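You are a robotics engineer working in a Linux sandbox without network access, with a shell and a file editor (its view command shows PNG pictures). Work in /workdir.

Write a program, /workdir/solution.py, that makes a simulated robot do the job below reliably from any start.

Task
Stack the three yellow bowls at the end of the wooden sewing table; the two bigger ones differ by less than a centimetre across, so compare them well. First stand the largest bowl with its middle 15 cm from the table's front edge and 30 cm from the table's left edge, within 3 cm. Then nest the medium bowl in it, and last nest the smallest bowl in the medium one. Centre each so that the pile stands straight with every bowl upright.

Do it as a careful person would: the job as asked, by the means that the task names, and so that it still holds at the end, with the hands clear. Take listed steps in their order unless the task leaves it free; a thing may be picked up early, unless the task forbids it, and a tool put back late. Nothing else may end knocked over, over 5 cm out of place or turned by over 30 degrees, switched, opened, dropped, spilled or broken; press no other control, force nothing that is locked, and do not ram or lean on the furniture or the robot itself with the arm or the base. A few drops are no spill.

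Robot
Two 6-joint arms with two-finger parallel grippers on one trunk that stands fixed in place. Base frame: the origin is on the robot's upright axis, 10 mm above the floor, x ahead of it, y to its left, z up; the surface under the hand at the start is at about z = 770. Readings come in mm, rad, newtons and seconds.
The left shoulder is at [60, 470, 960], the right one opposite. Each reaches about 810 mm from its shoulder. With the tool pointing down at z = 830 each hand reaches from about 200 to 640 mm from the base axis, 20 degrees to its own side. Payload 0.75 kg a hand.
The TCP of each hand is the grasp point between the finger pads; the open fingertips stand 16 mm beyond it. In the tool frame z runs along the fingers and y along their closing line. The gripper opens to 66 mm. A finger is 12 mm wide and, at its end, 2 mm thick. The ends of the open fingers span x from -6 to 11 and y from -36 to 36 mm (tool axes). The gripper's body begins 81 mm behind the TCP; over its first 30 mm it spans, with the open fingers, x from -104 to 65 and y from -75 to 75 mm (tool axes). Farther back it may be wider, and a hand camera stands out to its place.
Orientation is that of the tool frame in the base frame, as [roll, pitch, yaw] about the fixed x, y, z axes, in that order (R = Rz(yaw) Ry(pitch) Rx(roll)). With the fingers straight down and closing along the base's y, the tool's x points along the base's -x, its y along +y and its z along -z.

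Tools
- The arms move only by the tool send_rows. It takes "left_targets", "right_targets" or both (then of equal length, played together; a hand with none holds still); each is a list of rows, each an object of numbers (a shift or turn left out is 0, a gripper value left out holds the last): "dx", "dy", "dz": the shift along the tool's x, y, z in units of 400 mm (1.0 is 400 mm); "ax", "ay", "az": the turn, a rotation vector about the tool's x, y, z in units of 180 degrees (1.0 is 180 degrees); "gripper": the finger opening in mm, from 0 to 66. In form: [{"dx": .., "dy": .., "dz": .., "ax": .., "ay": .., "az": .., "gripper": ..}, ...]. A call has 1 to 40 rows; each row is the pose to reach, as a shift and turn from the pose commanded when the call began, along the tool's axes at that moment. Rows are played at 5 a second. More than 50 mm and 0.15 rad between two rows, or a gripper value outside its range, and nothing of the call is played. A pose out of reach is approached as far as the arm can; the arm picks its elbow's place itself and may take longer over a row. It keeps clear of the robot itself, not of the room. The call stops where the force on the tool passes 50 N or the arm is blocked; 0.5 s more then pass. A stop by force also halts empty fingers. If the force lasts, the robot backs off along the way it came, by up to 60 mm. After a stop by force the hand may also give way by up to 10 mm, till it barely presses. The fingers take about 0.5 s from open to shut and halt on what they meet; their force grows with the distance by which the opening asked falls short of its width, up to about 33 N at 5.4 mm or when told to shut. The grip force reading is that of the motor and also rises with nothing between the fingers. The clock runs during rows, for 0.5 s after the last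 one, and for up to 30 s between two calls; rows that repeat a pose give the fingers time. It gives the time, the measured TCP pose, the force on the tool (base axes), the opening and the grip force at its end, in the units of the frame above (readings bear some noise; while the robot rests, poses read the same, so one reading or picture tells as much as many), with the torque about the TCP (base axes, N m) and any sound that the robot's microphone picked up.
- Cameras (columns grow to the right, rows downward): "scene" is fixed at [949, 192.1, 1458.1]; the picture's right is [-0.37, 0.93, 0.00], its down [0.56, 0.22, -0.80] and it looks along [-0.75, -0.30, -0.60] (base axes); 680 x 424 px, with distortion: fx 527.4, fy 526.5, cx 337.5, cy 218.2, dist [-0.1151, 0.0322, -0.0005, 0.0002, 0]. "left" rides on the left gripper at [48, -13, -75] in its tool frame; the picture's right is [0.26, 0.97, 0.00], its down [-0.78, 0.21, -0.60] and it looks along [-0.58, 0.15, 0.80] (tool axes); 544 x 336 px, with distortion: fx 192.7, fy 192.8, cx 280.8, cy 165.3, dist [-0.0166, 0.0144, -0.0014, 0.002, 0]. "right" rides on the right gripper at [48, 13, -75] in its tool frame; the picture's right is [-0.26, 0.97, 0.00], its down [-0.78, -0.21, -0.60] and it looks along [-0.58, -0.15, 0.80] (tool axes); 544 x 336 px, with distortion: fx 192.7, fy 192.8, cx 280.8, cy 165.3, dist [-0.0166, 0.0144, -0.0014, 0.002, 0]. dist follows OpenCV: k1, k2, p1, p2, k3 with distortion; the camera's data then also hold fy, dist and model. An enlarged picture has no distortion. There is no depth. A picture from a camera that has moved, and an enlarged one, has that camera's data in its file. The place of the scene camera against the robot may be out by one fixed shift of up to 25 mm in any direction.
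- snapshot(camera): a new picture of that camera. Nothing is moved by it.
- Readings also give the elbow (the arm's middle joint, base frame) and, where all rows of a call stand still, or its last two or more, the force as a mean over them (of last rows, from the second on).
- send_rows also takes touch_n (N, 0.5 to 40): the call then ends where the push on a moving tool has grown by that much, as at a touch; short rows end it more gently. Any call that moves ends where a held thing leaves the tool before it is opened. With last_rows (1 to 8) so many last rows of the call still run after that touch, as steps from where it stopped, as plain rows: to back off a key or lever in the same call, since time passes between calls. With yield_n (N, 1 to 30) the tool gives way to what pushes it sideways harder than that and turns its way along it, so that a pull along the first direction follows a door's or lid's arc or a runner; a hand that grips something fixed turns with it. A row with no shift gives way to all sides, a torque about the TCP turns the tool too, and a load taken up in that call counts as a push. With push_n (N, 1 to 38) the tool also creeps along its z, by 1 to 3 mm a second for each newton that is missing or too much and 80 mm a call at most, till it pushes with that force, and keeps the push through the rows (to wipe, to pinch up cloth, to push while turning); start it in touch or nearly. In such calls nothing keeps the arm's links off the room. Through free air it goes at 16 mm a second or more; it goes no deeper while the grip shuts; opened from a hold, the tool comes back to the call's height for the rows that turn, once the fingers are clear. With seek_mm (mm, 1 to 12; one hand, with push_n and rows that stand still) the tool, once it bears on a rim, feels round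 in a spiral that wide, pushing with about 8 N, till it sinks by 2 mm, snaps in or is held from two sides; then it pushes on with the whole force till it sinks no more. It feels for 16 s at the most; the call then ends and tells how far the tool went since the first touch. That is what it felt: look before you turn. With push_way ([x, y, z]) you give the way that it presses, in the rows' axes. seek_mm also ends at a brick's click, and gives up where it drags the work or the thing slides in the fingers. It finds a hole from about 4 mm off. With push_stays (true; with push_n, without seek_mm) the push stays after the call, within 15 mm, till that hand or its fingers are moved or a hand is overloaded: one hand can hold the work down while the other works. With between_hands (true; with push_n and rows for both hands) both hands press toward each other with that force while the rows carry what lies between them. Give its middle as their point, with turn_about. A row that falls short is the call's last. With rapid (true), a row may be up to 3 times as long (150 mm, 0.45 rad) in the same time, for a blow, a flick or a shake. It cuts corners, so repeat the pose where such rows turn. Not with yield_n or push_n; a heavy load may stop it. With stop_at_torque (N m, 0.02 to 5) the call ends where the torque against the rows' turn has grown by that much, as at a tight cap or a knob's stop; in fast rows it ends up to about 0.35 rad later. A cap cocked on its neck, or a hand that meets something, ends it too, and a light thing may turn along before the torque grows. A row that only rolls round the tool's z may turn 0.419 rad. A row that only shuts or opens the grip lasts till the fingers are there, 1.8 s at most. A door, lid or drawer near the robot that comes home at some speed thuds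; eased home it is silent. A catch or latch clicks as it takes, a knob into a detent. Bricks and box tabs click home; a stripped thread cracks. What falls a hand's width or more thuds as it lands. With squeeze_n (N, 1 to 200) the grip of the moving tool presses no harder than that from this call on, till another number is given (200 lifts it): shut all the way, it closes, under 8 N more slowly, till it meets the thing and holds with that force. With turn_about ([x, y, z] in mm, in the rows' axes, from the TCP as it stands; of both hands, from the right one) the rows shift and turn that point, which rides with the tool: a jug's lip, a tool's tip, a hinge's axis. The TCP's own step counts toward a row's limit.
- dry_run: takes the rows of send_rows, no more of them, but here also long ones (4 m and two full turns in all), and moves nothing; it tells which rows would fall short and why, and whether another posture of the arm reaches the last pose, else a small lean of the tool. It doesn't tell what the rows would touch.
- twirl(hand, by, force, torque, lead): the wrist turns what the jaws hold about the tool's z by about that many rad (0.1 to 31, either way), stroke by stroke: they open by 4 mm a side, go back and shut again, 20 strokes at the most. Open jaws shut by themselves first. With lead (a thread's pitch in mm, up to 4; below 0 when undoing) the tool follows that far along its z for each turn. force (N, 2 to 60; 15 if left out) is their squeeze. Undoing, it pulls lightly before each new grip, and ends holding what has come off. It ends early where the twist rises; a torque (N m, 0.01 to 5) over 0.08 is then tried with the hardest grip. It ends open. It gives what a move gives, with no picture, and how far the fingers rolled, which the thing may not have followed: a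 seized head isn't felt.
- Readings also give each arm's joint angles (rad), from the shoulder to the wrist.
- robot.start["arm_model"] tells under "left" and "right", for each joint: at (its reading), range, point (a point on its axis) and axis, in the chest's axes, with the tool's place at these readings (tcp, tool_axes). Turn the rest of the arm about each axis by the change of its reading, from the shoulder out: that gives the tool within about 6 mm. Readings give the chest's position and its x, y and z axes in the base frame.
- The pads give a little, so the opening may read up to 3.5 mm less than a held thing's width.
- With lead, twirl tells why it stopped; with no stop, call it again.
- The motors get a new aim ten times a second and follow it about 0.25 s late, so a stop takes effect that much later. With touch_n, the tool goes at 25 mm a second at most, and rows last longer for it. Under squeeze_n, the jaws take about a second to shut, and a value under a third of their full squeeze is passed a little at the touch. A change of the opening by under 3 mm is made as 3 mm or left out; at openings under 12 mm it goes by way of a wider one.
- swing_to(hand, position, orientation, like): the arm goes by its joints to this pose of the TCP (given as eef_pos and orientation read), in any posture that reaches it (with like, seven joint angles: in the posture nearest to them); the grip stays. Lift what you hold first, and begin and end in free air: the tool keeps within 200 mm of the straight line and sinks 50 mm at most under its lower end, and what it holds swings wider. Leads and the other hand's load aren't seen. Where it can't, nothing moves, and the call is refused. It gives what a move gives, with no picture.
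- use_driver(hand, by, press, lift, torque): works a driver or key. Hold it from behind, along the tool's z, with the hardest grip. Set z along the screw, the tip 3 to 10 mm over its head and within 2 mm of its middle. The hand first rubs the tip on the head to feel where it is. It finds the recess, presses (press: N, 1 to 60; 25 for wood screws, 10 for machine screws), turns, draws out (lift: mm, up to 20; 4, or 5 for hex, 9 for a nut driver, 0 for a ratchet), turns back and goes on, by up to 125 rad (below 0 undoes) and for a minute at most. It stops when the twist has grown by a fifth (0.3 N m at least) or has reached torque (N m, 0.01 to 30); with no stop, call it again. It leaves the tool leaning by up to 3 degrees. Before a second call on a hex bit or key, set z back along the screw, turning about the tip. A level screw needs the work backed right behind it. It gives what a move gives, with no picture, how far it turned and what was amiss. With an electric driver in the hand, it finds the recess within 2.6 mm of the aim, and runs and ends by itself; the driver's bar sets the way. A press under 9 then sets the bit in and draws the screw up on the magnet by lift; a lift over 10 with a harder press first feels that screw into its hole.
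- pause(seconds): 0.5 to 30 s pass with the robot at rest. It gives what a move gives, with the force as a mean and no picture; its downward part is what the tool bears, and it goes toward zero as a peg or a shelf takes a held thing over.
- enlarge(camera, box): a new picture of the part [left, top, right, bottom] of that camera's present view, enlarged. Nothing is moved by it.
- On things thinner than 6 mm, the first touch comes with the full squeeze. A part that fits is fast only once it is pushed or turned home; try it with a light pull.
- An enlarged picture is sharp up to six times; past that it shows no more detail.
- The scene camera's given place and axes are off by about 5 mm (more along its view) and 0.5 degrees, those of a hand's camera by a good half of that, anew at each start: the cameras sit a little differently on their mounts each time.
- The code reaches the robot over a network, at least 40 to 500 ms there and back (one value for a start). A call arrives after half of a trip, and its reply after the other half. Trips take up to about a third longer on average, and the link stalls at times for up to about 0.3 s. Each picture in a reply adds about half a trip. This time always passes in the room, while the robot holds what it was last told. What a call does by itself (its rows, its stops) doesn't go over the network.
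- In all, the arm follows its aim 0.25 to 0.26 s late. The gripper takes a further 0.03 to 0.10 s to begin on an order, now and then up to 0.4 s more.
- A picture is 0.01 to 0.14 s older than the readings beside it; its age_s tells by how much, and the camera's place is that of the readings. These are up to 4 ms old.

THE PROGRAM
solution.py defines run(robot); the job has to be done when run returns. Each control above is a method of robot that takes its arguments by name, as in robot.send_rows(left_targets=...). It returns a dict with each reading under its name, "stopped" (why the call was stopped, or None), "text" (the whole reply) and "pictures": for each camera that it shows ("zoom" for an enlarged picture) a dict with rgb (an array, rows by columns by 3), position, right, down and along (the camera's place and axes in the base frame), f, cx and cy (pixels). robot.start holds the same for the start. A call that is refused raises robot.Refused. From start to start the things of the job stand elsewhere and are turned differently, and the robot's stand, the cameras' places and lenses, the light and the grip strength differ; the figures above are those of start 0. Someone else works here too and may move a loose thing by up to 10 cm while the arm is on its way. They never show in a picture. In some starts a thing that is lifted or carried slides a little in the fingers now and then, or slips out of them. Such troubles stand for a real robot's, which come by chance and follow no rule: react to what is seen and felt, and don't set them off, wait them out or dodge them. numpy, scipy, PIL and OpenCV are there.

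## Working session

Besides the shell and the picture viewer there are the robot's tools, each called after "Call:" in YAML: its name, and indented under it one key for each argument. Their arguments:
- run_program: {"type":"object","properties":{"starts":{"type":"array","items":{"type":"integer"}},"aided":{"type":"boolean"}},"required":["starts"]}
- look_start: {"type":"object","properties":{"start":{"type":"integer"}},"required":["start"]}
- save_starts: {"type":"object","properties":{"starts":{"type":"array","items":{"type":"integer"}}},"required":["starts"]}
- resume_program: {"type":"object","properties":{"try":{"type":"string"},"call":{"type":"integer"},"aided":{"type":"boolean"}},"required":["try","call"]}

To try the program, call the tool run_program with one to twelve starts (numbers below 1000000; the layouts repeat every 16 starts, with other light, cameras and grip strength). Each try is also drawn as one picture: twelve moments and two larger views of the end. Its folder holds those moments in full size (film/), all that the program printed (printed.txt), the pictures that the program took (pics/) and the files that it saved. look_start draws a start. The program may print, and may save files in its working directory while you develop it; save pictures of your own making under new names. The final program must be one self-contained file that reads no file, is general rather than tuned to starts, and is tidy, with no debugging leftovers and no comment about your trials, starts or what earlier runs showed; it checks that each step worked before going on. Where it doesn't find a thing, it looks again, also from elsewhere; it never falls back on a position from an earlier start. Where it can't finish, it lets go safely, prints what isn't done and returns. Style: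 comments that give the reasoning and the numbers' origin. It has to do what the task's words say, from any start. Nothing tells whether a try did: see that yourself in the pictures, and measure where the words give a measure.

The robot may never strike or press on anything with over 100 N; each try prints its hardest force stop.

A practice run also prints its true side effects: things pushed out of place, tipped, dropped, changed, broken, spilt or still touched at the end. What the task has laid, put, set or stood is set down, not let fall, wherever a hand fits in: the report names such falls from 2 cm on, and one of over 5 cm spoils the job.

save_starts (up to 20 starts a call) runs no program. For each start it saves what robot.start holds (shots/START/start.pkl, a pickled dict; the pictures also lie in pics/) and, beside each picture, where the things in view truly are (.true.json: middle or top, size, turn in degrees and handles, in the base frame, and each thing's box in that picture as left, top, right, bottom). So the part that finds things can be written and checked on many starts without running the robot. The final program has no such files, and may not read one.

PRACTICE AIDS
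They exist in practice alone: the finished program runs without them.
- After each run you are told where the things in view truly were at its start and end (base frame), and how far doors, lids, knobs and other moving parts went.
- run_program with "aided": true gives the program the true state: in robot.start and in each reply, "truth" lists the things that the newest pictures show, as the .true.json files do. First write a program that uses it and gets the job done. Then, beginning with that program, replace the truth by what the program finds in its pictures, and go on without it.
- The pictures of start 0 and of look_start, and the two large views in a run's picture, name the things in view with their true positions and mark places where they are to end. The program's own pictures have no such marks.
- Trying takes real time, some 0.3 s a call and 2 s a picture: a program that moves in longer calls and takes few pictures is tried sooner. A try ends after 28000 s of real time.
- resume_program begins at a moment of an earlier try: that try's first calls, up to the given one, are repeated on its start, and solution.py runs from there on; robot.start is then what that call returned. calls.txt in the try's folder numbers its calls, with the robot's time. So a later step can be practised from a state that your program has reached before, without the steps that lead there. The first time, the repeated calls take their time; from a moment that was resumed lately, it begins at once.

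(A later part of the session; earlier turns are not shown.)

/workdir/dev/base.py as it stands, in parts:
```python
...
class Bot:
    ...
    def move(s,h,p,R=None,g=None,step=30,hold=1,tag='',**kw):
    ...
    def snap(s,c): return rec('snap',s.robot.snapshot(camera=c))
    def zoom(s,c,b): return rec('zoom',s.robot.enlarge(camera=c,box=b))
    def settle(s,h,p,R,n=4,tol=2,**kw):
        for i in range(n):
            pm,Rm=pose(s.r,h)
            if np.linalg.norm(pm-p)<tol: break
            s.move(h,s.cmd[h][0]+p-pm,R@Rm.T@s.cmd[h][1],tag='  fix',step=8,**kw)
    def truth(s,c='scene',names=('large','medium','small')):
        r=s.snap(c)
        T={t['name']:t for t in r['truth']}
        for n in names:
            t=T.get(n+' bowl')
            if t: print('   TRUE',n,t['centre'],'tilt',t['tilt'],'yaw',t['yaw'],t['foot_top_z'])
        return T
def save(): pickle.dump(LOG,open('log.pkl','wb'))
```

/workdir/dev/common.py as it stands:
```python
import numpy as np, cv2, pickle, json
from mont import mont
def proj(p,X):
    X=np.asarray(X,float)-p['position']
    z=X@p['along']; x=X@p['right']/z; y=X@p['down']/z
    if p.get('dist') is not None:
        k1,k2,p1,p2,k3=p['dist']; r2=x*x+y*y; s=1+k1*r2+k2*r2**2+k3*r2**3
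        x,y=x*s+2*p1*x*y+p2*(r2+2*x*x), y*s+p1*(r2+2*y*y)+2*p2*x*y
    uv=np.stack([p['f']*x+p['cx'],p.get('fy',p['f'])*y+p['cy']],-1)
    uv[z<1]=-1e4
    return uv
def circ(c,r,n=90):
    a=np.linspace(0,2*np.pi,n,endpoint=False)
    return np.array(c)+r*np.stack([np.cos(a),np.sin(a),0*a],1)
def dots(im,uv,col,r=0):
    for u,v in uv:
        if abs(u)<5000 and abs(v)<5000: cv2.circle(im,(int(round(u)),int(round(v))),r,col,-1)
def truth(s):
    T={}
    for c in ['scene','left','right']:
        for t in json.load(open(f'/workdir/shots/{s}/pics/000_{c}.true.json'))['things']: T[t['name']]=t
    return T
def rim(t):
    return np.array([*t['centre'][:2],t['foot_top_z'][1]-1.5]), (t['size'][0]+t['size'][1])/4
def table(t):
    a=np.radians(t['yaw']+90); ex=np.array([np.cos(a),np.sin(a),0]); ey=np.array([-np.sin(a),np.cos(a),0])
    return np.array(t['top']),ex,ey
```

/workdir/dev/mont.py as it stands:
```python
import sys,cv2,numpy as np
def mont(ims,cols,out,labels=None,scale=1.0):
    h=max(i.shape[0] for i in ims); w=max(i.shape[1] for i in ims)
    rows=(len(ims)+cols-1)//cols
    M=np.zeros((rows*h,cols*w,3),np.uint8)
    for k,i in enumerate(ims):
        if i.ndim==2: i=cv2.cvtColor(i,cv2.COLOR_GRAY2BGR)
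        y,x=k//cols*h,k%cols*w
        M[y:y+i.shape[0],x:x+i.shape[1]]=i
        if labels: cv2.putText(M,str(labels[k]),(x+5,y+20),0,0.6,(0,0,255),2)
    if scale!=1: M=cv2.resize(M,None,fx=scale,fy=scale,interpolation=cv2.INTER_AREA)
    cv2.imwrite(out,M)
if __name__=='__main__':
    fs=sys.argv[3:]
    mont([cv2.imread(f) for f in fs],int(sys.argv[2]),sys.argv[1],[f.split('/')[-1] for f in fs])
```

```bash
cd /workdir; head -8 runs/004_start0/printed.txt | cut -c1-900; cd dev; cat > kin.py <<'E'
import numpy as np
from scipy.spatial.transform import Rotation as Rot
class Kin:
    def __init__(s,start,h):
        m=start['arm_model'][h]; k=[0,1,3,4,5,6]
        s.at=np.array(m['at'])[k]; s.pt=np.array(m['point'])[k]+start['chest position']; s.ax=np.array(m['axis'])[k]
        s.tcp=np.array(m['tcp'])+start['chest position']; s.R=np.array(m['tool_axes']).T; s.rng=np.array(m['range'])[k]
    def fk(s,q):
        R=np.eye(3); t=np.zeros(3); A=[];P=[]
        for a,p,d in zip(s.ax,s.pt,q-s.at):
            A.append(R@a); P.append(R@p+t)
            Q=Rot.from_rotvec(a*d).as_matrix()
            t=t+R@(p-Q@p); R=R@Q
        p=R@s.tcp+t; A=np.array(A);P=np.array(P)
        return p,R@s.R,np.vstack([np.cross(A,p-P).T,A.T])
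    def ik(s,p,R,q):
        q=np.array(q,float)
        for i in range(30):
            pp,RR,J=s.fk(q)
            e=np.r_[p-pp,Rot.from_matrix(R@RR.T).as_rotvec()]
            q=q+np.linalg.lstsq(J,e,rcond=None)[0]
        return q
E
cat > an2.py <<'E'
from common import *
from kin import *
np.set_printoptions(precision=1,suppress=True,linewidth=200)
L=pickle.load(open('../runs/004_start0/log.pkl','rb'))
K=Kin(L[0][1],'right'); qp=K.at
for tag,r in L:
    if tag[0]=='move':
        extra=[l for l in r['text'].split('\n') if not l.startswith(('t:','left_','right_','chest','right joints','left joints'))]
        if extra: print(extra, [k for k in r if not k.startswith(('left_','right_','chest'))])
    if tag[0]=='move' and tag[1]=='right':
        q=np.array(r['right_joint angles'])[[0,1,3,4,5,6]]
        qc=K.ik(tag[2],tag[3],q)
        print(np.degrees(q).round(),'dq',np.degrees(qc-qp),'err',np.degrees(q-qc),np.array(r['right_eef_pos'])-tag[2]); qp=qc
E
python3 an2.py | tail -36; python3 mont.py a.png 2 ../runs/004_start0/pics/*[1-9]*_{left,zoom}.png
```

```text
right hand would fall short: row 1 (row 1: the arm is stretched; short by 461.0 mm and 0.0 rad; no clear posture reaches the last pose from here)
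{'stopped': None, 'text': 'every row is in reach', 'every row is in reach': '', 'truth': [{'name': 'large bowl', 'centre': [476.0, -225.0, 816.0], 'size': [153.0, 149.0, 91.0], 'yaw': 89.0, 'tilt': 0, 'foot_top_z': [770.0, 861.0]}, {'name': 'medium bowl', 'centre': [402.0, 156.0, 814.0], 'size': [145.0, 141.0, 87.0], 'yaw': -141.0, 'tilt': 0, 'foot_top_z': [770.0, 858.0]}, {'name': 'small bowl', 'centre': [315.0, -245.0, 804.0], 'size': [116.0, 114.0, 68.0], 'yaw': 105.0, 'tilt': 0, 'foot_top_z': [770.0, 838.0]}, {'name': 'marking chalk', 'centre': [567.0, -238.0, 774.0], 'size': [42.0, 38.0, 8.0], 'yaw': 48.0, 'tilt': 180, 'foot_top_z': [770.0, 778.0]}, {'name': 'pattern weight', 'centre': [583.0, -338.0, 789.0], 'size': [52.0, 52.0, 38.0], 'yaw': 89.0, 'tilt': 0, 'foot_top_z': [770.0, 808.0]}, {'name': 'coat button', 'centre': [584.0, -298.0, 772.0], 'size': [29.0, 28.0, 4.0], 'yaw': 1
{'stopped': None, 'text': 'right hand would fall short: row 3 (row 3: the arm would meet the other arm; short by 144.0 mm and 0.0 rad; no clear posture reaches the last pose from here)', 'right hand would fall short': 'row 3 (row 3: the arm would meet the other arm; short by 144.0 mm and 0.0 rad; no clear posture reaches the last pose from here)', 'truth': [{'name': 'large bowl', 'centre': [476.0, -225.0, 816.0], 'size': [153.0, 149.0, 91.0], 'yaw': 89.0, 'tilt': 0, 'foot_top_z': [770.0, 861.0]}, {'name': 'medium bowl', 'centre': [402.0, 156.0, 814.0], 'size': [145.0, 141.0, 87.0], 'yaw': -141.0, 'tilt': 0, 'foot_top_z': [770.0, 858.0]}, {'name': 'small bowl', 'centre': [315.0, -245.0, 804.0], 'size': [116.0, 114.0, 68.0], 'yaw': 105.0, 'tilt': 0, 'foot_top_z': [770.0, 838.0]}, {'name': 'marking chalk', 'centre': [567.0, -238.0, 774.0], 'size': [42.0, 38.0, 8.0], 'yaw': 48.0, 'tilt': 180
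 left t 3.1 cmd [ 300.  400. 1050.] err [ 2.8 -1.4 -1.7] [-0.4  0.1  0.1] None [11.4, -5.0, 3.1] 66.0 0.0
 right t 6.2 cmd [ 395. -277. 1003.] err [ 1.9  1.5 -7.4] [-0.6  0.8 -0.2] None [13.5, 7.9, 2.4] 66.0 0.0
 right t 7.6 cmd [ 395. -277.  973.] err [0.3 0.4 1.4] [-0.1  0.1  0.2] None [5.7, 4.6, 4.7] 66.0 0.0
 right t 8.6 cmd [ 395. -277.  968.] err [0.3 0.6 3.1] [ 0.1 -0.2  0.2] None [4.3, 3.5, 5.9] 66.0 0.0
 right t 9.6 cmd [ 395. -277.  978.] err [-1.1 -0.4 -3.9] [-0.2  0.4  0.2] None [-5.5, -1.9, -7.1] 66.0 0.0
[37.  6. 88. 11. 92.  8.] dq [ 0.  -0.1 -1.8  0.   1.8  0.4] err [ 0.2  1.3  0.6 -0.2 -0.3  0.2] [ -0.    1.  -11.1]
[32. 12. 80.  3. 98.  9.] dq [-4.9  7.6 -7.6 -8.5  5.7  0.3] err [ 0.1 -0.8  0.6  0.3 -0.3 -0. ] [-2.6  0.2  2.6]
[32. 12. 84.  3. 93.  8.] dq [-0.   0.5  5.  -0.  -5.5 -0.2] err [-0.  -0.7 -0.6  0.3  0.4  0.1] [-0.4  0.4  7.9]
[32. 13. 85.  3. 92.  8.] dq [-0.   0.1  0.8 -0.  -0.9 -0. ] err [-0.  -0.7 -0.4  0.3  0.3  0.1] [-0.2  0.7  7.3]
[32. 13. 84.  3. 93.  8.] dq [ 0.  -0.3 -1.6  0.   1.8  0.1] err [-0.  -0.5  0.5  0.3 -0.4  0. ] [-1.7 -0.4  0.7]
[ 41.  32.  51.   3. 100.  32.] dq [  9.   19.2 -33.1   1.    7.1  24.3] err [ 0.  -0.4  0.3 -0.3 -0.2 -0.3] [ 0.5 -1.1  2.1]
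[41. 32. 57.  3. 94. 32.] dq [-0.  -0.6  6.7 -0.  -6.1 -0.3] err [ 0.   0.1 -0.4 -0.3  0.2  0.1] [ 1.1 -0.2  1.9]
[41. 32. 58.  3. 93. 32.] dq [-0.  -0.   1.  -0.  -1.  -0.1] err [ 0.   0.1 -0.3 -0.3  0.3  0.1] [ 0.6 -0.4  1.2]
[41. 32. 57.  3. 95. 32.] dq [ 0.   0.  -2.   0.   1.9  0.1] err [ 0.   0.   0.2 -0.3 -0.2  0. ] [ 0.5 -0.7 -1.6]
[50. 21. 71. -5. 91. 48.] dq [  9.6 -12.1  15.   -8.3  -4.1  15.4] err [-0.1  1.8  0.  -0.  -0.2 -0.1] [  1.8   1.4 -13.5]
[50. 21. 76. -5. 86. 48.] dq [ 0.   0.4  5.1 -0.  -5.5  0.5] err [ 0.   1.3 -0.5 -0.1  0.2  0. ] [ 1.3  1.1 -7.9]
[50. 21. 77. -5. 85. 48.] dq [ 0.   0.1  0.8 -0.  -0.9  0.1] err [ 0.   1.2 -0.3 -0.3  0.1 -0.1] [ 0.8  0.5 -8. ]
[50. 21. 76. -5. 86. 48.] dq [-0.  -0.2 -1.6  0.   1.8 -0.2] err [ 0.   1.4  0.5 -0.3 -0.4  0.1] [  0.1  -0.2 -13.7]
[25.  8. 85. 13. 93.  8.] dq [-25.6 -13.4   8.5  18.6   7.1 -39.8] err [-0.1  1.3  0.3 -0.3 -0.5 -0.1] [  3.3   0.1 -10.4]
[25.  8. 89. 13. 88.  7.] dq [-0.   0.4  5.3 -0.  -5.5 -1.3] err [-0.1  0.9 -0.2 -0.2  0.1  0.1] [ 1.9 -0.3 -5. ]
[25.  8. 90. 13. 87.  7.] dq [-0.   0.1  0.8  0.  -0.9 -0.2] err [-0.1  0.8 -0.3 -0.2  0.1  0.1] [ 2.2 -0.4 -3.7]
[25.  8. 89. 13. 89.  7.] dq [ 0.  -0.2 -1.6 -0.   1.8  0.4] err [-0.1  1.   0.4 -0.1 -0.2 -0.3] [ 0.4 -0.6 -9.2]
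[ 45.  45.  25.   8. 121. -51.] dq [ 20.6  37.9 -62.4  -5.7  31.3 -58.5] err [-0.2  0.4 -1.7 -0.2  0.6  0.4] [ 2.5 -0.5  3.6]
[ 45.  43.  39.   7. 111. -52.] dq [-0.  -3.8 13.  -0.6 -9.1 -1.3] err [ 0.   2.2 -0.5 -0.1  0.2  0.4] [  2.2   0.6 -16.4]
[ 45.  43.  41.   7. 110. -52.] dq [-0.  -0.3  1.5 -0.1 -1.2 -0.2] err [ 0.   2.  -0.1 -0.2 -0.   0.3] [  2.    0.2 -16.4]
[ 45.  43.  38.   7. 112. -52.] dq [ 0.   0.7 -3.2  0.1  2.5  0.3] err [ 0.   1.4  0.8 -0.3 -0.6 -0.1] [  1.9  -0.3 -16.1]
[ 48.  16.  75.  -3.  87. -34.] dq [  2.8 -27.2  37.9  -9.8 -25.7  18.8] err [ 0.1  1.8 -0.5 -0.4  0.2 -0.1] [  2.7   1.7 -11. ]
[ 48.  16.  81.  -3.  81. -33.] dq [ 0.   0.3  5.4 -0.  -5.6  0.2] err [ 0.1  1.4 -0.4 -0.5  0.3  0.1] [ 1.5  0.7 -9.1]
[ 48.  16.  81.  -3.  80. -33.] dq [ 0.   0.1  0.8 -0.  -0.9  0. ] err [ 0.1  1.3 -0.3 -0.5  0.1  0.1] [ 1.6  0.8 -8.5]
[ 48.  16.  81.  -3.  82. -33.] dq [-0.  -0.2 -1.7  0.   1.8 -0.1] err [ 0.1  1.5  0.6 -0.5 -0.3  0.1] [  0.3  -0.6 -14.2]
[46. 23. 67.  3. 80. 32.] dq [ -2.6   9.6 -12.9   6.1  -2.5  65. ] err [ 0.3 -0.6  0.3 -0.6  0.5 -0.1] [-3.1 -2.   3.5]
[46. 23. 72.  3. 74. 32.] dq [-0.   0.4  5.1  0.1 -5.5 -0.4] err [ 0.2 -0.7 -0.3 -0.4  0.4  0.3] [-0.9  0.4  7.6]
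[46. 24. 73.  3. 73. 32.] dq [-0.   0.1  0.8  0.  -0.9 -0.1] err [ 0.2 -0.7 -0.1 -0.4  0.3  0.3] [-0.7  0.1  7.4]
[46. 24. 72.  3. 75. 32.] dq [ 0.  -0.2 -1.5 -0.   1.8  0.1] err [ 0.2 -0.4  0.4 -0.3 -0.2  0.2] [-1.8 -0.4  1.2]
['right hand out of reach, approached as far as the arm can: row 10 (row 10: the arm is stretched; short by 9.0 mm and 0.122 rad)'] ['stopped', 'text', 't', 'right hand out of reach, approached as far as the arm can', "right joints allow a turn about the tool's z of", 'truth', 'pictures']
[ 43.  47.  15.   8. 117. -28.] dq [  -2.1  369.1 -750.1   24.2  404.2  -54.9] err [   0.1 -345.8  693.9  -20.  -362.2   -4.5] [ -8.4  -3.4 -17.7]
[ 43.  43.  36.   8. 105. -30.] dq [ 3293.2 -1206.2  2464.2   940.5 -2441.1  2370.1] err [-3293.2   855.6 -1749.6  -960.9  2066.6 -2376.5] [ -8.4  -2.4 -43.8]
[ 43.  42.  37.   8. 103. -30.] dq [ -2815.5   6210.2 -11951.9   -301.5   6545.9  -4124.9] err [ -477.7 -5354.9 10203.3  -659.3 -4480.5  1748.2] [ -7.1  -1.2 -40.3]
[ 43.  42.  34.   8. 105. -30.] dq [  1679.   -3861.3   5959.9  81155.1  -5471.6 -70634. ] err [ -2156.7  -1493.5   4240.7 -81814.5    993.1  72382.2] [ -7.5  -1.9 -38.6]
[ 46. -33. 128.   0.  84.  66.] dq [ -2183.9  -1556.5   4319.4 -81822.     975.4  72428.4] err [ 29.4 -12.3  14.7   0.3  -3.8  49.7] [-107.5   66.7  -30. ]
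['left hand out of reach, approached as far as the arm can: row 13 (row 13: the arm is stretched; short by 21.0 mm and 0.07 rad)'] ['stopped', 'text', 't', 'left hand out of reach, approached as far as the arm can', "left joints allow a turn about the tool's z of", 'truth', 'pictures']
```

View /workdir/dev/a.png

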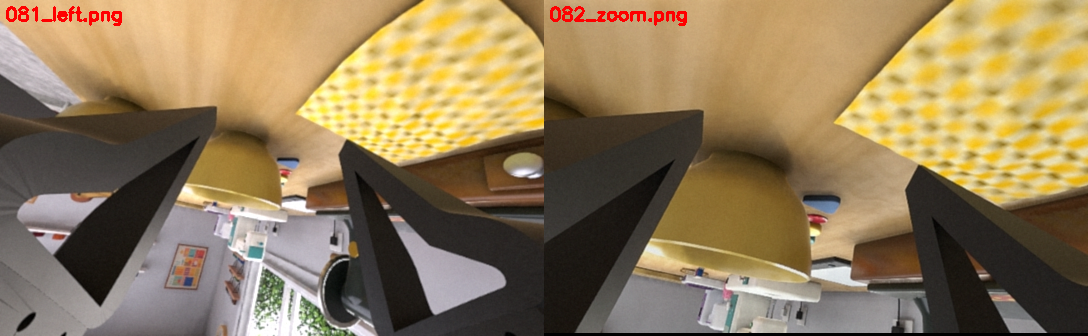

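```bash
cd /workdir/dev; cat > an3.py <<'E'
from common import *
from kin import *
np.set_printoptions(precision=2,suppress=True,linewidth=200)
L=pickle.load(open('../runs/004_start0/log.pkl','rb'))
K=Kin(L[0][1],'right'); E=[];T=[];Q=[];FE=[]
for tag,r in L:
    if tag[0]=='move' and tag[1]=='right':
        if 'out of reach' in r['text']: break
        q=np.array(r['right_joint angles'])[[0,1,3,4,5,6]]
        qc=K.ik(tag[2],tag[3],q)
        p,R,J=K.fk(q); J[:3]/=1000
        FE.append(p-r['right_eef_pos'])
        E.append(np.degrees(q-qc)); T.append(J.T@np.r_[r['right_contact_force'],r['right_ft_torque']]);Q.append(q)
E=np.array(E);T=np.array(T);Q=np.array(Q)
print('fk err',np.abs(FE).max(0))
for j in range(6):
    A=np.c_[T[:,j],np.ones(len(T))]; c=np.linalg.lstsq(A,E[:,j],rcond=None)[0]
    print(j,c,'res',np.std(A@c-E[:,j]).round(3),'range',E[:,j].min().round(2),E[:,j].max().round(2),'tau',T[:,j].min().round(2),T[:,j].max().round(2))
print(np.c_[np.degrees(Q[:,1:3]),E[:,1],T[:,1]][::4])
E
python3 an3.py
```

```text
fk err [0.58 0.81 0.88]
0 [0.03 0.08] res 0.12 range -0.2 0.36 tau -0.86 0.58
1 [0.04 0.53] res 0.861 range -0.95 2.16 tau -2.67 3.94
2 [0.07 0.02] res 0.392 range -1.73 0.94 tau -6.73 5.92
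3 [ 0.41 -0.2 ] res 0.202 range -0.62 0.3 tau -0.43 0.37
4 [-0.02  0.01] res 0.327 range -0.7 0.64 tau -5.96 4.26
5 [5.72 0.07] res 0.252 range -0.56 0.77 tau -0.07 0.08
[[ 4.98 96.2   1.34 -0.01]
 [18.68 61.19 -0.95  1.9 ]
 [ 9.4  77.92  1.17 -0.16]
 [ 3.21 89.32  1.06  1.86]
 [18.62 65.49 -0.59  1.71]
 [ 6.47 81.82  1.35 -0.  ]
 [11.92 80.1  -0.77  1.15]
 [31.91 50.99 -0.38  2.34]
 [21.43 71.39  1.81 -0.53]
 [ 7.79 84.51  1.28  1.74]
 [45.09 24.52  0.44  2.31]
 [15.81 75.    1.78 -0.42]
 [23.2  67.38 -0.59  1.99]]
```

```bash
cd /workdir/dev; cat >> an3.py <<'E'
print('---')
for back in (0,100,150,200,250):
  T=[]
  for tag,r in L:
    if tag[0]=='move' and tag[1]=='right':
        if 'out of reach' in r['text']: break
        q=np.array(r['right_joint angles'])[[0,1,3,4,5,6]]
        p,R,J=K.fk(q); J[:3]/=1000
        F=np.array(r['right_contact_force'])
        T.append(J.T@np.r_[F,np.array(r['right_ft_torque'])+np.cross(-back/1000*R[:,2],F)])
  T=np.array(T)
  print(back)
  for j in range(6):
    A=np.c_[T[:,j],np.ones(len(T))]; c=np.linalg.lstsq(A,E[:,j],rcond=None)[0]
    print('  ',j,c,'res',np.std(A@c-E[:,j]).round(3),'tau',T[:,j].min().round(2),T[:,j].max().round(2))
E
python3 an3.py | sed -n '/---/,$p'
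```

```text
---
0
   0 [0.03 0.08] res 0.12 tau -0.86 0.58
   1 [0.04 0.53] res 0.861 tau -2.67 3.94
   2 [0.07 0.02] res 0.392 tau -6.73 5.92
   3 [ 0.41 -0.2 ] res 0.202 tau -0.43 0.37
   4 [-0.02  0.01] res 0.327 tau -5.96 4.26
   5 [5.72 0.07] res 0.252 tau -0.07 0.08
100
   0 [0.06 0.08] res 0.119 tau -0.68 0.53
   1 [0.42 0.25] res 0.574 tau -2.32 4.03
   2 [0.12 0.02] res 0.364 tau -3.58 3.89
   3 [ 0.82 -0.19] res 0.195 tau -0.29 0.26
   4 [-0.02  0.02] res 0.332 tau -2.78 2.34
   5 [5.68 0.07] res 0.253 tau -0.07 0.08
150
   0 [0.07 0.08] res 0.119 tau -0.71 0.51
   1 [0.45 0.14] res 0.345 tau -2.14 4.12
   2 [0.17 0.01] res 0.338 tau -2.39 2.94
   3 [ 0.96 -0.18] res 0.196 tau -0.22 0.2
   4 [0.15 0.04] res 0.323 tau -1.19 1.38
   5 [5.65 0.07] res 0.253 tau -0.07 0.08
200
   0 [0.07 0.08] res 0.119 tau -0.75 0.49
   1 [0.37 0.14] res 0.26 tau -2.38 4.2
   2 [ 0.25 -0.02] res 0.304 tau -1.69 2.33
   3 [ 0.7  -0.18] res 0.204 tau -0.16 0.14
   4 [ 0.55 -0.03] res 0.236 tau -0.49 0.5
   5 [5.63 0.07] res 0.254 tau -0.07 0.08
250
   0 [0.06 0.08] res 0.119 tau -0.78 0.63
   1 [0.29 0.16] res 0.29 tau -3.56 5.59
   2 [ 0.32 -0.08] res 0.31 tau -1.49 2.41
   3 [ 0.33 -0.19] res 0.212 tau -0.24 0.23
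   4 [ 0.15 -0.02] res 0.294 tau -1.65 2.02
   5 [5.6  0.07] res 0.254 tau -0.07 0.08
```

```bash
cd /workdir; cat > dev/e3.py <<'E'
def gframe(h,u,th):
    z=-(np.cos(th)*UP+np.sin(th)*u); y=(np.cos(th)*u-np.sin(th)*UP)*(1 if h=='right' else -1)
    return np.stack([np.cross(y,z),y,z],1)
SH={'left':np.array([60,470,0.]),'right':np.array([60,-470,0.])}
def unit(v): return v/np.linalg.norm(v)
def sproj(p,X):
    X=X-p['position']; z=X@p['along']; x,y=X@p['right']/z,X@p['down']/z; s=1+p['dist'][0]*(x*x+y*y)
    return np.array([p['f']*x*s+p['cx'],p['f']*y*s+p['cy']]),p['f']/z
def run(robot):
    b=Bot(robot)
    sc=robot.start['pictures']['scene']
    def zs(X):
        uv,k=sproj(sc,np.array(X,float)); w=130*k
        b.zoom('scene',[int(max(0,uv[0]-w)),int(max(0,uv[1]-w)),int(min(680,uv[0]+w)),int(min(424,uv[1]+w))])
    park={'left':np.array([300,400,1050.]),'right':np.array([300,-400,1050.])}
    for h in park: b.move(h,park[h],gframe(h,np.array([-1.,0,0]),0))
    T=b.truth(); goal=np.array([400,-34,770.])
    for n,h in (('large','right'),('medium','left'),('small','right')):
        T=b.truth(); t=T[n+' bowl']; R=(t['size'][0]+t['size'][1])/4; H=t['size'][2]
        c=np.array([*t['centre'][:2],t['foot_top_z'][1]-1.5])
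        if n!='large':
            L=T['large bowl']; goal=np.array([*L['centre'][:2],770.])
        u=unit((SH[h]-c)*[1,1,0]); G=gframe(h,u,np.radians(14))
        tcp=c+(R-2)*u+(22-16)*G[:,2]
        b.move(h,c+[0,0,130]+20*u,G,g=50); b.snap(h)
        b.move(h,tcp-45*G[:,2],G); b.settle(h,tcp-45*G[:,2],G); b.snap(h)
        b.move(h,b.cmd[h][0]+45*G[:,2],step=10); b.settle(h,tcp,G); b.snap(h); zs(c)
        b.move(h,b.cmd[h][0],g=0,hold=5,tag='close'); b.truth(h,[n]); zs(c)
        up=40 if n=='large' else 130
        b.move(h,b.cmd[h][0]+[0,0,up],step=15,tag='lift'); b.truth(h,[n]); zs(c+[0,0,up])
        u2=unit((SH[h]-goal)*[1,1,0]); G2=gframe(h,u2,np.radians(14))
        p2=goal+[0,0,H-1.5]+(R-2)*u2+6*G2[:,2]
        b.move(h,p2+[0,0,up],G2,step=20,tag='carry'); b.settle(h,p2+[0,0,up],G2)
        for foot in ([790,775,770] if n=='large' else [870,830,800,790,780] if n=='medium' else [880,830,800,790]):
            t=b.truth(h,[n])[n+' bowl']
            d=np.r_[goal[:2]-t['centre'][:2],foot+H/2-t['centre'][2]]
            b.move(h,b.cmd[h][0]+d,step=8,tag='down')
        b.truth(h); zs(goal+[0,0,90])
        b.move(h,b.cmd[h][0],g=14,hold=5,tag='open'); b.truth(h); zs(goal+[0,0,90])
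        b.move(h,b.cmd[h][0]-70*G2[:,2],step=10,tag='out'); b.truth(h)
        b.move(h,goal+[0,0,220]+40*u2,G2,g=66); b.snap(h)
        b.move(h,park[h],gframe(h,np.array([-1.,0,0]),0)); zs(goal+[0,0,50])
    b.truth()
    save()
E
cat dev/base.py dev/e3.py > solution.py
```

```text
(no output)
```

Call:
run_program:
  starts: [0]
  aided: true

```text
start 0: the program ran to its end; ended at 147 s after 129 calls; force stops 0; side effects: bowl tipped; picture: runs/005_start0/film.png
truly, at the start (base frame, mm): large bowl middle [476.0, -225.0, 816.0], turned 89.0 degrees; medium bowl middle [402.0, 156.0, 814.0], turned -141.0 degrees; small bowl middle [315.0, -245.0, 804.0], turned 105.0 degrees; marking chalk middle [567.0, -238.0, 774.0], turned 48.0 degrees; pattern weight middle [583.0, -338.0, 789.0], turned 89.0 degrees; coat button middle [584.0, -298.0, 772.0], turned 112.0 degrees; pattern weight middle [602.0, -399.0, 789.0], turned 89.0 degrees; pattern weight middle [581.0, -458.0, 789.0], turned 89.0 degrees; hem piece middle [587.0, -36.0, 771.0], its own corners [[669.0, -111.0, 771.0], [675.0, 26.0, 771.0], [509.0, 37.0, 771.0], [502.0, -100.0, 772.0]], 100% lying open; thread spool middle [807.0, -193.0, 1057.0], turned -179.0 degrees; hand crank machine crank middle [803.0, -347.0, 977.0], turned to 0.0 degrees (shut 0.0, open 360.0); presser feet drawer middle [421.0, 26.0, 625.0], slid to 55.1 (shut 0.0, open 328.0)
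truly, at the end (base frame, mm): large bowl middle [470.0, -280.0, 816.0], turned 87.0 degrees; medium bowl middle [469.0, -42.0, 824.0], turned -165.0 degrees; small bowl middle [473.0, -281.0, 810.0], turned 90.0 degrees; quilt square middle [568.0, -835.0, 771.0], its own corners [[640.0, -916.0, 772.0], [647.0, -768.0, 771.0], [501.0, -757.0, 771.0], [493.0, -905.0, 771.0]], 100% lying open; tracing sheet middle [597.0, -618.0, 770.0], its own corners [[685.0, -691.0, 770.0], [688.0, -551.0, 770.0], [508.0, -546.0, 770.0], [505.0, -686.0, 771.0]], 100% lying open
truly, parts that move: hand crank machine crank turns from 0 (shut) to 360 (open) degrees: 0 at the start, 0 to 0 on the way, 0 at the end; presser feet drawer slides from 0 (shut) to 328 (open) mm: 55.1 at the start, 55.1 to 55.1 on the way, 55.1 at the end; hand crank machine bobbin drawer slides from 0 (shut) to 55 (open) mm: 0 at the start, 0 to 0 on the way, 0 at the end; hand crank machine needle bar slides from 0 (shut) to 24 (open) mm: 0 at the start, 0 to 0 on the way, 0 at the end; hand crank machine presser foot slides from 0 (shut) to 13 (open) mm: 0 at the start, 0 to 0 on the way, 0 at the end; hand crank machine feed dog slides from -3 (shut) to 3 (open) mm: 0 at the start, 0 to 0 on the way, 0 at the end; hand crank machine foot lever turns from 0 (shut) to 50 (open) degrees: 0 at the start, 0 to 0 on the way, 0 at the end; sewing machine bobbin drawer slides from 0 (shut) to 55 (open) mm: 0 at the start, 0 to 0 on the way, 0 at the end
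, 948.0]
carry right t 116.8 cmd [ 429. -301.  961.] err [ 162.4 -390.8   49.1] [1.3 2.  3.5] None [2.1, -1.1, -0.7] 3.6 33.4
  fix right t 125.2 cmd [266.  90. 912.] err [ 138.2 -402.2   53.5] [-0.5  2.3  3.4] None [14.7, 6.6, -1.4] 3.6 32.8
  fix right t 126.8 cmd [291. 102. 907.] err [ 132.8 -401.7   62.6] [-0.3  1.2  3.5] None [-12.6, -4.9, -4.8] 3.6 33.1
  fix right t 128.0 cmd [296. 101. 898.] err [ 133.2 -400.8   62.6] [-0.4  1.   3.5] None [-13.3, -4.6, -3.8] 3.6 32.8
   TRUE small [481.0, -274.0, 927.0] tilt 3 yaw 91.0 [890.0, 964.0]
down right t 129.3 cmd [293.  97. 885.] err [ 137.9 -399.    67.5] [-0.1  0.2  3.5] None [0.2, 1.5, 4.4] 3.6 32.8
   TRUE small [483.0, -276.0, 919.0] tilt 3 yaw 91.0 [882.0, 957.0]
down right t 131.7 cmd [288.  95. 830.] err [ 138.3 -399.7   67.6] [-0.1  0.2  3.5] None [1.0, 1.0, 3.9] 3.6 32.9
   TRUE small [478.0, -279.0, 864.0] tilt 3 yaw 91.0 [827.0, 902.0]
down right t 133.4 cmd [288.  96. 800.] err [ 138.6 -400.5   67.9] [-0.1  0.2  3.6] None [1.2, 0.5, 5.8] 3.6 32.9
   TRUE small [479.0, -279.0, 835.0] tilt 3 yaw 91.0 [797.0, 873.0]
down right t 134.8 cmd [287.  97. 789.] err [ 140.6 -400.    69.5] [ 0.1 -0.   3.4] None [1.7, -0.3, 5.3] 3.6 33.2
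   TRUE large [478.0, -278.0, 816.0] tilt 0 yaw 87.0 [770.0, 861.0]
   TRUE medium [469.0, -42.0, 824.0] tilt 54 yaw -165.0 [717.0, 932.0]
   TRUE small [480.0, -278.0, 826.0] tilt 4 yaw 91.0 [788.0, 864.0]
open right t 137.7 cmd [287.  97. 789.] err [ 141.1 -399.8   69.9] [ 0.1 -0.1  3.4] None [-1.9, -1.3, -0.1] 14.0 0.1
   TRUE large [475.0, -279.0, 817.0] tilt 2 yaw 87.0 [768.0, 865.0]
   TRUE medium [469.0, -42.0, 824.0] tilt 54 yaw -165.0 [717.0, 932.0]
   TRUE small [478.0, -279.0, 811.0] tilt 2 yaw 90.0 [775.0, 847.0]
out right t 140.4 cmd [272.  90. 857.] err [ 135.7 -401.    52.7] [-0.3  1.9  3.5] None [2.2, 0.8, -10.7] 14.4 0.1
   TRUE large [470.0, -280.0, 816.0] tilt 0 yaw 87.0 [770.0, 861.0]
   TRUE medium [469.0, -42.0, 824.0] tilt 54 yaw -165.0 [717.0, 932.0]
   TRUE small [473.0, -281.0, 810.0] tilt 0 yaw 90.0 [776.0, 844.0]
 right t 144.2 cmd [ 442. -295.  990.] err [ 152.1 -370.6   56.8] [ 0.5 -0.3  3.2] None [-9.0, 4.1, -1.5] 66.0 0.1
 right t 146.3 cmd [ 300. -400. 1050.] err [ 162.8 -370.6   45.9] [ 1.5 -0.7  5. ] None [-6.5, 5.1, -1.5] 66.0 0.0
   TRUE large [470.0, -280.0, 816.0] tilt 0 yaw 87.0 [770.0, 861.0]
   TRUE medium [469.0, -42.0, 824.0] tilt 54 yaw -165.0 [717.0, 932.0]
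   TRUE small [473.0, -281.0, 810.0] tilt 0 yaw 90.0 [776.0, 844.0]
```

```bash
cd /workdir; cat runs/005_start0/printed.txt | cut -c1-150
```

```text
 left t 3.6 cmd [ 300.  400. 1050.] err [ 2.2  1.4 -1.2] [-0.6  0.   0. ] None [11.3, -5.0, 3.1] 66.0 0.0
 right t 7.2 cmd [ 300. -400. 1050.] err [ 4.1  0.7 -2.2] [ 0.1 -0.1 -0. ] None [12.8, 5.2, 3.3] 66.0 0.0
   TRUE large [476.0, -225.0, 816.0] tilt 0 yaw 89.0 [770.0, 861.0]
   TRUE medium [402.0, 156.0, 814.0] tilt 0 yaw -141.0 [770.0, 858.0]
   TRUE small [315.0, -245.0, 804.0] tilt 0 yaw 105.0 [770.0, 838.0]
   TRUE large [476.0, -225.0, 816.0] tilt 0 yaw 89.0 [770.0, 861.0]
   TRUE medium [402.0, 156.0, 814.0] tilt 0 yaw -141.0 [770.0, 858.0]
   TRUE small [315.0, -245.0, 804.0] tilt 0 yaw 105.0 [770.0, 838.0]
 right t 9.9 cmd [ 459. -235.  990.] err [-0.5 -2.   2.4] [ 0.   0.1 -0.4] None [-11.4, -8.6, -1.6] 50.0 0.0
 right t 11.6 cmd [ 405. -267.  897.] err [ 1.2  0.3 -7.3] [-0.5  1.1 -0.2] None [13.8, 6.6, -3.0] 50.0 0.0
  fix right t 12.6 cmd [ 403. -267.  905.] err [ 1.5 -0.  -7.3] [-0.5  1.1 -0.1] None [14.3, 7.9, -2.0] 50.0 0.0
 right t 14.6 cmd [ 413. -262.  861.] err [2.6 3.4 9.2] [ 0.7 -0.7  0.1] None [-1.1, -0.7, 9.4] 50.0 0.0
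  fix right t 16.0 cmd [ 411. -265.  844.] err [1.8 2.7 7.1] [ 0.4 -0.8  0.1] None [-0.1, 1.1, 6.4] 49.8 0.1
  fix right t 17.0 cmd [ 412. -264.  847.] err [0.9 1.2 4.6] [ 0.4 -0.5  0.2] None [-8.3, -4.4, 1.8] 49.8 0.1
  fix right t 18.0 cmd [ 413. -263.  849.] err [ 0.3 -1.   2.4] [ 0.2 -0.3 -0.1] None [-1.4, -1.7, 2.9] 50.0 0.0
  fix right t 19.0 cmd [ 414. -261.  851.] err [-0.4 -1.4  0.9] [ 0.  -0.1 -0. ] None [-7.8, -5.4, -1.6] 49.8 0.0
close right t 21.3 cmd [ 414. -261.  851.] err [-0.4 -0.6  1.4] [ 0.1 -0.1 -0. ] None [-2.8, -1.2, 1.5] 0.0 26.0
   TRUE large [484.0, -279.0, 824.0] tilt 15 yaw 87.0 [757.0, 890.0]
lift right t 23.0 cmd [ 414. -261.  891.] err [ -3.1  -2.  -11. ] [-0.7  1.3 -0. ] None [0.7, 0.3, -10.4] 0.0 26.2
   TRUE large [478.0, -278.0, 816.0] tilt 0 yaw 87.0 [770.0, 861.0]
carry right t 25.9 cmd [356. -91. 894.] err [ 2.4 -4.3  2.2] [ 0.1 -0.4 -0.4] None [-9.7, -11.4, -1.1] 0.0 25.3
  fix right t 26.9 cmd [353. -87. 891.] err [ 2.1 -2.9  2.9] [ 0.  -0.6 -0. ] None [-9.7, -11.7, -1.4] 0.0 25.7
   TRUE large [478.0, -278.0, 816.0] tilt 0 yaw 87.0 [770.0, 861.0]
down right t 33.4 cmd [275. 157. 911.] err [ 14.5 -36.3  -2.5] [-0.2 -0.5  0.3] None [-3.1, -12.7, 0.6] 0.0 26.0
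   TRUE large [478.0, -278.0, 816.0] tilt 0 yaw 87.0 [770.0, 861.0]
down right t 34.4 cmd [197. 401. 915.] err [  91.9 -280.5   -8.5] [-0.4 -0.5  0.2] None [-2.5, -9.6, 0.9] 0.0 25.5
   TRUE large [478.0, -278.0, 816.0] tilt 0 yaw 87.0 [770.0, 861.0]
down right t 35.3 cmd [119. 645. 915.] err [ 168.7 -523.5   -6.5] [-0.1 -0.6  0.3] None [-2.6, -6.9, 3.1] 0.0 25.5
   TRUE large [478.0, -278.0, 816.0] tilt 0 yaw 87.0 [770.0, 861.0]
   TRUE medium [402.0, 156.0, 814.0] tilt 0 yaw -141.0 [770.0, 858.0]
   TRUE small [315.0, -245.0, 804.0] tilt 0 yaw 105.0 [770.0, 838.0]
open right t 37.6 cmd [119. 645. 915.] err [ 168.7 -523.4   -6.2] [-0.1 -0.6  0.2] None [-1.1, -5.1, 2.3] 14.0 0.0
   TRUE large [478.0, -278.0, 816.0] tilt 0 yaw 87.0 [770.0, 861.0]
   TRUE medium [402.0, 156.0, 814.0] tilt 0 yaw -141.0 [770.0, 858.0]
   TRUE small [315.0, -245.0, 804.0] tilt 0 yaw 105.0 [770.0, 838.0]
out right t 39.9 cmd [109. 632. 983.] err [ 168.8 -523.8  -47. ] [-2.7  0.1  0.2] None [2.4, 3.1, -7.8] 14.0 0.1
   TRUE large [478.0, -278.0, 816.0] tilt 0 yaw 87.0 [770.0, 861.0]
   TRUE medium [402.0, 156.0, 814.0] tilt 0 yaw -141.0 [770.0, 858.0]
   TRUE small [315.0, -245.0, 804.0] tilt 0 yaw 105.0 [770.0, 838.0]
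 right t 46.0 cmd [375. -66. 990.] err [ 163.8 -522.   -22. ] [ 0.9 -0.   0.1] None [-16.7, 7.2, -3.9] 65.8 0.0
 right t 48.6 cmd [ 300. -400. 1050.] err [ 187.5 -427.1  -45.4] [ 2.9 -4.3 14.9] None [-8.3, 7.7, -2.0] 65.8 0.1
   TRUE large [478.0, -278.0, 816.0] tilt 0 yaw 87.0 [770.0, 861.0]
   TRUE medium [402.0, 156.0, 814.0] tilt 0 yaw -141.0 [770.0, 858.0]
   TRUE small [315.0, -245.0, 804.0] tilt 0 yaw 105.0 [770.0, 838.0]
 left t 51.5 cmd [387. 170. 986.] err [-2.7  3.   3.1] [-0.1  0.1  0.6] None [-9.5, 10.1, -1.6] 50.0 0.2
 left t 53.3 cmd [344. 209. 894.] err [-2.   0.8 -5.4] [ 0.6  0.8 -0.1] None [12.9, -10.1, -2.5] 50.0 0.0
  fix left t 54.3 cmd [346. 209. 900.] err [-2.5  0.2 -5.6] [ 0.3  0.7 -0.1] None [11.2, -9.1, -2.0] 50.0 0.0
 left t 56.2 cmd [354. 201. 856.] err [ 0.1 -1.8  7.8] [-0.9 -0.7 -0. ] None [2.6, -2.0, 6.7] 50.0 0.0
  fix left t 57.4 cmd [352. 204. 843.] err [-1.6 -1.4  4.6] [-0.7 -0.3  0.1] None [-8.1, 6.6, 0.5] 50.0 0.1
  fix left t 58.4 cmd [353. 203. 846.] err [-2.8 -0.2  2. ] [-0.2  0.2 -0.1] None [-7.6, 6.5, 0.1] 50.0 0.0
  fix left t 59.4 cmd [355. 202. 849.] err [-2.8  1.5 -0.5] [0.4 0.5 0.1] None [-2.0, 3.4, 0.1] 50.0 0.0
  fix left t 60.4 cmd [355. 200. 851.] err [-2.6  0.  -2.5] [ 0.1  0.6 -0.2] None [1.4, -3.5, -1.1] 50.0 0.1
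close left t 62.9 cmd [355. 200. 851.] err [-2.8 -0.2 -2.5] [0.2 0.6 0. ] None [-1.1, -0.8, -0.1] 3.6 32.9
   TRUE medium [409.0, 163.0, 816.0] tilt 2 yaw -131.0 [768.0, 864.0]
lift left t 65.8 cmd [355. 200. 981.] err [ -3.8   0.9 -15.4] [ 1.3  2.  -0. ] None [1.0, -0.5, -14.4] 3.6 32.7
   TRUE medium [406.0, 164.0, 931.0] tilt 2 yaw -131.0 [885.0, 977.0]
carry left t 69.5 cmd [ 445. -219.  980.] err [-38.4 181.5  -2.3] [0.2 0.2 8.2] None [-10.9, 17.3, -7.7] 3.6 32.9
  fix left t 70.3 cmd [ 483. -400.  982.] err [-76.6 362.6  -4.7] [ 0.3  0.4 16.4] None [-9.6, 14.5, -6.6] 3.6 32.5
  fix left t 71.2 cmd [ 521. -581.  984.] err [-114.8  543.7   -7. ] [ 0.4  0.6 24.6] None [-10.3, 16.7, -6.7] 3.6 33.0
  fix left t 72.0 cmd [ 560. -762.  987.] err [-153.   724.8   -9.4] [ 0.5  0.8 32.8] None [-10.5, 15.7, -6.1] 3.6 33.0
  fix left t 72.8 cmd [ 598. -943.  989.] err [-191.1  905.1  -12.7] [ 0.7  1.1 40.9] None [-7.9, 11.4, -3.5] 3.6 33.4
   TRUE medium [455.0, -86.0, 937.0] tilt 3 yaw -142.0 [889.0, 985.0]
down left t 73.7 cmd [  621. -1135.   966.] err [-214.1 1097.    10.8] [ 0.8  1.1 40.8] None [-4.9, 8.9, -2.7] 3.6 33.1
   TRUE medium [455.0, -86.0, 937.0] tilt 3 yaw -142.0 [890.0, 985.0]
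down left t 74.7 cmd [  644. -1327.   902.] err [-236.6 1288.5   72.2] [ 0.8  1.1 40.8] None [-3.3, 4.7, -2.8] 3.6 32.6
   TRUE medium [456.0, -87.0, 935.0] tilt 3 yaw -142.0 [888.0, 983.0]
down left t 75.6 cmd [  666. -1518.   811.] err [-258.5 1479.3  163. ] [ 0.8  1.1 40.7] None [-3.1, 4.2, -0.9] 3.6 32.7
   TRUE medium [456.0, -87.0, 934.0] tilt 3 yaw -142.0 [887.0, 982.0]
down left t 76.5 cmd [  688. -1709.   710.] err [-280.  1669.6  261.3] [ 0.8  1.1 40.7] None [-3.4, 4.3, -0.5] 3.6 32.7
   TRUE medium [456.0, -88.0, 933.0] tilt 3 yaw -142.0 [885.0, 980.0]
down left t 77.5 cmd [  710. -1899.   601.] err [-302.2 1859.6  370.3] [ 0.8  0.9 40.6] None [-3.3, 3.4, -0.4] 3.6 33.1
   TRUE large [478.0, -278.0, 816.0] tilt 0 yaw 87.0 [770.0, 861.0]
   TRUE medium [456.0, -88.0, 932.0] tilt 3 yaw -142.0 [884.0, 979.0]
   TRUE small [315.0, -245.0, 804.0] tilt 0 yaw 105.0 [770.0, 838.0]
open left t 79.8 cmd [  710. -1899.   601.] err [-301.9 1859.2  371.8] [ 0.6  1.  40.6] None [-0.9, 2.8, 2.1] 14.4 0.2
   TRUE large [478.0, -278.0, 816.0] tilt 0 yaw 87.0 [770.0, 861.0]
   TRUE medium [469.0, -42.0, 824.0] tilt 54 yaw -165.0 [717.0, 932.0]
   TRUE small [315.0, -245.0, 804.0] tilt 0 yaw 105.0 [770.0, 838.0]
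out left t 81.3 cmd [  702. -1885.   669.] err [-296.1 1846.5  303. ] [ 1.5  1.2 40.6] None [2.3, -2.1, -6.0] 14.4 0.0
   TRUE large [478.0, -278.0, 816.0] tilt 0 yaw 87.0 [770.0, 861.0]
   TRUE medium [469.0, -42.0, 824.0] tilt 54 yaw -165.0 [717.0, 932.0]
   TRUE small [315.0, -245.0, 804.0] tilt 0 yaw 105.0 [770.0, 838.0]
 left t 85.5 cmd [ 458. -243.  990.] err [-568.   659.8  132.2] [-1.5 -1.  21.2] None [8.1, -0.7, -10.5] 66.0 0.0
 left t 86.5 cmd [ 300.  400. 1050.] err [-411.6   18.8   73. ] [ -5.4 -14.7 -39.3] None [7.5, 0.9, -10.2] 66.0 0.0
   TRUE large [478.0, -278.0, 816.0] tilt 0 yaw 87.0 [770.0, 861.0]
   TRUE medium [469.0, -42.0, 824.0] tilt 54 yaw -165.0 [717.0, 932.0]
   TRUE small [315.0, -245.0, 804.0] tilt 0 yaw 105.0 [770.0, 838.0]
 right t 88.8 cmd [ 300. -258.  966.] err [ 164.9 -468.9  -31.1] [2.4 1.9 1.3] None [17.2, -13.5, 0.4] 49.8 0.0
 right t 89.7 cmd [ 266. -288.  874.] err [ 197.8 -438.5   56. ] [2.3 1.9 1. ] None [16.4, -12.8, 0.9] 49.8 0.0
  fix right t 98.1 cmd [ 69. 151. 818.] err [ 182.6 -452.2   76.7] [0.3 0.2 2.1] None [-6.5, -9.0, 1.0] 49.8 0.1
  fix right t 99.7 cmd [ 84. 164. 798.] err [ 181.3 -449.4   78.1] [ 0.  -0.2  2.1] None [-7.9, -6.5, 1.7] 49.8 0.1
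  fix right t 100.7 cmd [ 85. 161. 796.] err [ 183.3 -446.8   80. ] [ 0.5 -0.3  2.1] None [-3.1, -0.1, 4.9] 49.8 0.1
  fix right t 101.7 cmd [ 83. 159. 794.] err [ 185.5 -446.2   80.7] [ 0.8 -0.4  2. ] None [0.2, -0.1, 7.4] 49.8 0.0
 right t 103.7 cmd [ 91. 166. 751.] err [ 186.  -446.7   79.8] [ 0.6 -0.3  1.8] None [1.4, 0.7, 8.1] 49.8 0.0
  fix right t 104.7 cmd [ 88. 166. 751.] err [ 186.7 -445.8   79.2] [ 0.7 -0.2  1.8] None [2.3, 1.6, 3.6] 49.8 0.1
close right t 107.2 cmd [ 88. 166. 751.] err [ 185.5 -446.8   78.4] [0.4 0.  1.8] None [2.0, -0.7, 5.0] 3.6 32.8
   TRUE small [314.0, -243.0, 806.0] tilt 2 yaw 107.0 [769.0, 843.0]
lift right t 110.1 cmd [ 88. 166. 881.] err [ 180.1 -451.6   65.5] [-1.   1.6  1.9] None [3.8, 2.5, -13.4] 3.6 33.1
   TRUE small [308.0, -246.0, 914.0] tilt 0 yaw 108.0 [880.0, 948.0]
carry right t 116.8 cmd [ 429. -301.  961.] err [ 162.4 -390.8   49.1] [1.3 2.  3.5] None [2.1, -1.1, -0.7] 3.6 33.4
  fix right t 125.2 cmd [266.  90. 912.] err [ 138.2 -402.2   53.5] [-0.5  2.3  3.4] None [14.7, 6.6, -1.4] 3.6 32.8
  fix right t 126.8 cmd [291. 102. 907.] err [ 132.8 -401.7   62.6] [-0.3  1.2  3.5] None [-12.6, -4.9, -4.8] 3.6 33.1
  fix right t 128.0 cmd [296. 101. 898.] err [ 133.2 -400.8   62.6] [-0.4  1.   3.5] None [-13.3, -4.6, -3.8] 3.6 32.8
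   TRUE small [481.0, -274.0, 927.0] tilt 3 yaw 91.0 [890.0, 964.0]
down right t 129.3 cmd [293.  97. 885.] err [ 137.9 -399.    67.5] [-0.1  0.2  3.5] None [0.2, 1.5, 4.4] 3.6 32.8
   TRUE small [483.0, -276.0, 919.0] tilt 3 yaw 91.0 [882.0, 957.0]
down right t 131.7 cmd [288.  95. 830.] err [ 138.3 -399.7   67.6] [-0.1  0.2  3.5] None [1.0, 1.0, 3.9] 3.6 32.9
   TRUE small [478.0, -279.0, 864.0] tilt 3 yaw 91.0 [827.0, 902.0]
down right t 133.4 cmd [288.  96. 800.] err [ 138.6 -400.5   67.9] [-0.1  0.2  3.6] None [1.2, 0.5, 5.8] 3.6 32.9
   TRUE small [479.0, -279.0, 835.0] tilt 3 yaw 91.0 [797.0, 873.0]
down right t 134.8 cmd [287.  97. 789.] err [ 140.6 -400.    69.5] [ 0.1 -0.   3.4] None [1.7, -0.3, 5.3] 3.6 33.2
   TRUE large [478.0, -278.0, 816.0] tilt 0 yaw 87.0 [770.0, 861.0]
   TRUE medium [469.0, -42.0, 824.0] tilt 54 yaw -165.0 [717.0, 932.0]
   TRUE small [480.0, -278.0, 826.0] tilt 4 yaw 91.0 [788.0, 864.0]
open right t 137.7 cmd [287.  97. 789.] err [ 141.1 -399.8   69.9] [ 0.1 -0.1  3.4] None [-1.9, -1.3, -0.1] 14.0 0.1
   TRUE large [475.0, -279.0, 817.0] tilt 2 yaw 87.0 [768.0, 865.0]
   TRUE medium [469.0, -42.0, 824.0] tilt 54 yaw -165.0 [717.0, 932.0]
   TRUE small [478.0, -279.0, 811.0] tilt 2 yaw 90.0 [775.0, 847.0]
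out right t 140.4 cmd [272.  90. 857.] err [ 135.7 -401.    52.7] [-0.3  1.9  3.5] None [2.2, 0.8, -10.7] 14.4 0.1
   TRUE large [470.0, -280.0, 816.0] tilt 0 yaw 87.0 [770.0, 861.0]
   TRUE medium [469.0, -42.0, 824.0] tilt 54 yaw -165.0 [717.0, 932.0]
   TRUE small [473.0, -281.0, 810.0] tilt 0 yaw 90.0 [776.0, 844.0]
 right t 144.2 cmd [ 442. -295.  990.] err [ 152.1 -370.6   56.8] [ 0.5 -0.3  3.2] None [-9.0, 4.1, -1.5] 66.0 0.1
 right t 146.3 cmd [ 300. -400. 1050.] err [ 162.8 -370.6   45.9] [ 1.5 -0.7  5. ] None [-6.5, 5.1, -1.5] 66.0 0.0
   TRUE large [470.0, -280.0, 816.0] tilt 0 yaw 87.0 [770.0, 861.0]
   TRUE medium [469.0, -42.0, 824.0] tilt 54 yaw -165.0 [717.0, 932.0]
   TRUE small [473.0, -281.0, 810.0] tilt 0 yaw 90.0 [776.0, 844.0]
```

```bash
cd /workdir; P=runs/005_start0/pics; ls $P | grep png | tr '\n' ' '; python3 - <<'E'
import sys,glob,cv2; sys.path.insert(0,'dev')
from mont import mont
P='runs/005_start0/pics/'
r=sorted(glob.glob(P+'*right.png')); l=sorted(glob.glob(P+'*left.png')); z=sorted(glob.glob(P+'*zoom.png'))
fs=r[1:3]+l[1:6]+r[-10:-8]+r[-5:-2]
mont([cv2.imread(f) for f in fs],3,'dev/a.png',[f[-13:] for f in fs],0.9)
fs=z[5:8]+z[-4:-1]
mont([cv2.imread(f) for f in fs],3,'dev/b.png',[f[-13:] for f in fs],0.7)
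E
```

```text
000_left.png 000_right.png 000_scene.png 004_scene.png 005_scene.png 007_right.png 011_right.png 018_right.png 019_zoom.png 021_right.png 022_zoom.png 024_right.png 026_zoom.png 029_right.png 032_right.png 034_right.png 036_right.png 037_zoom.png 039_right.png 040_zoom.png 043_right.png 046_right.png 048_zoom.png 049_scene.png 051_left.png 055_left.png 062_left.png 063_zoom.png 065_left.png 066_zoom.png 069_left.png 070_zoom.png 077_left.png 079_left.png 081_left.png 083_left.png 086_left.png 088_left.png 089_zoom.png 091_left.png 092_zoom.png 094_left.png 097_left.png 099_zoom.png 100_scene.png 102_right.png 109_right.png 113_right.png 114_zoom.png 116_right.png 117_zoom.png 120_right.png 121_zoom.png 128_right.png 130_right.png 132_right.png 135_right.png 137_right.png 138_zoom.png 140_right.png 141_zoom.png 144_right.png 146_right.png 148_zoom.png 149_scene.png 
```

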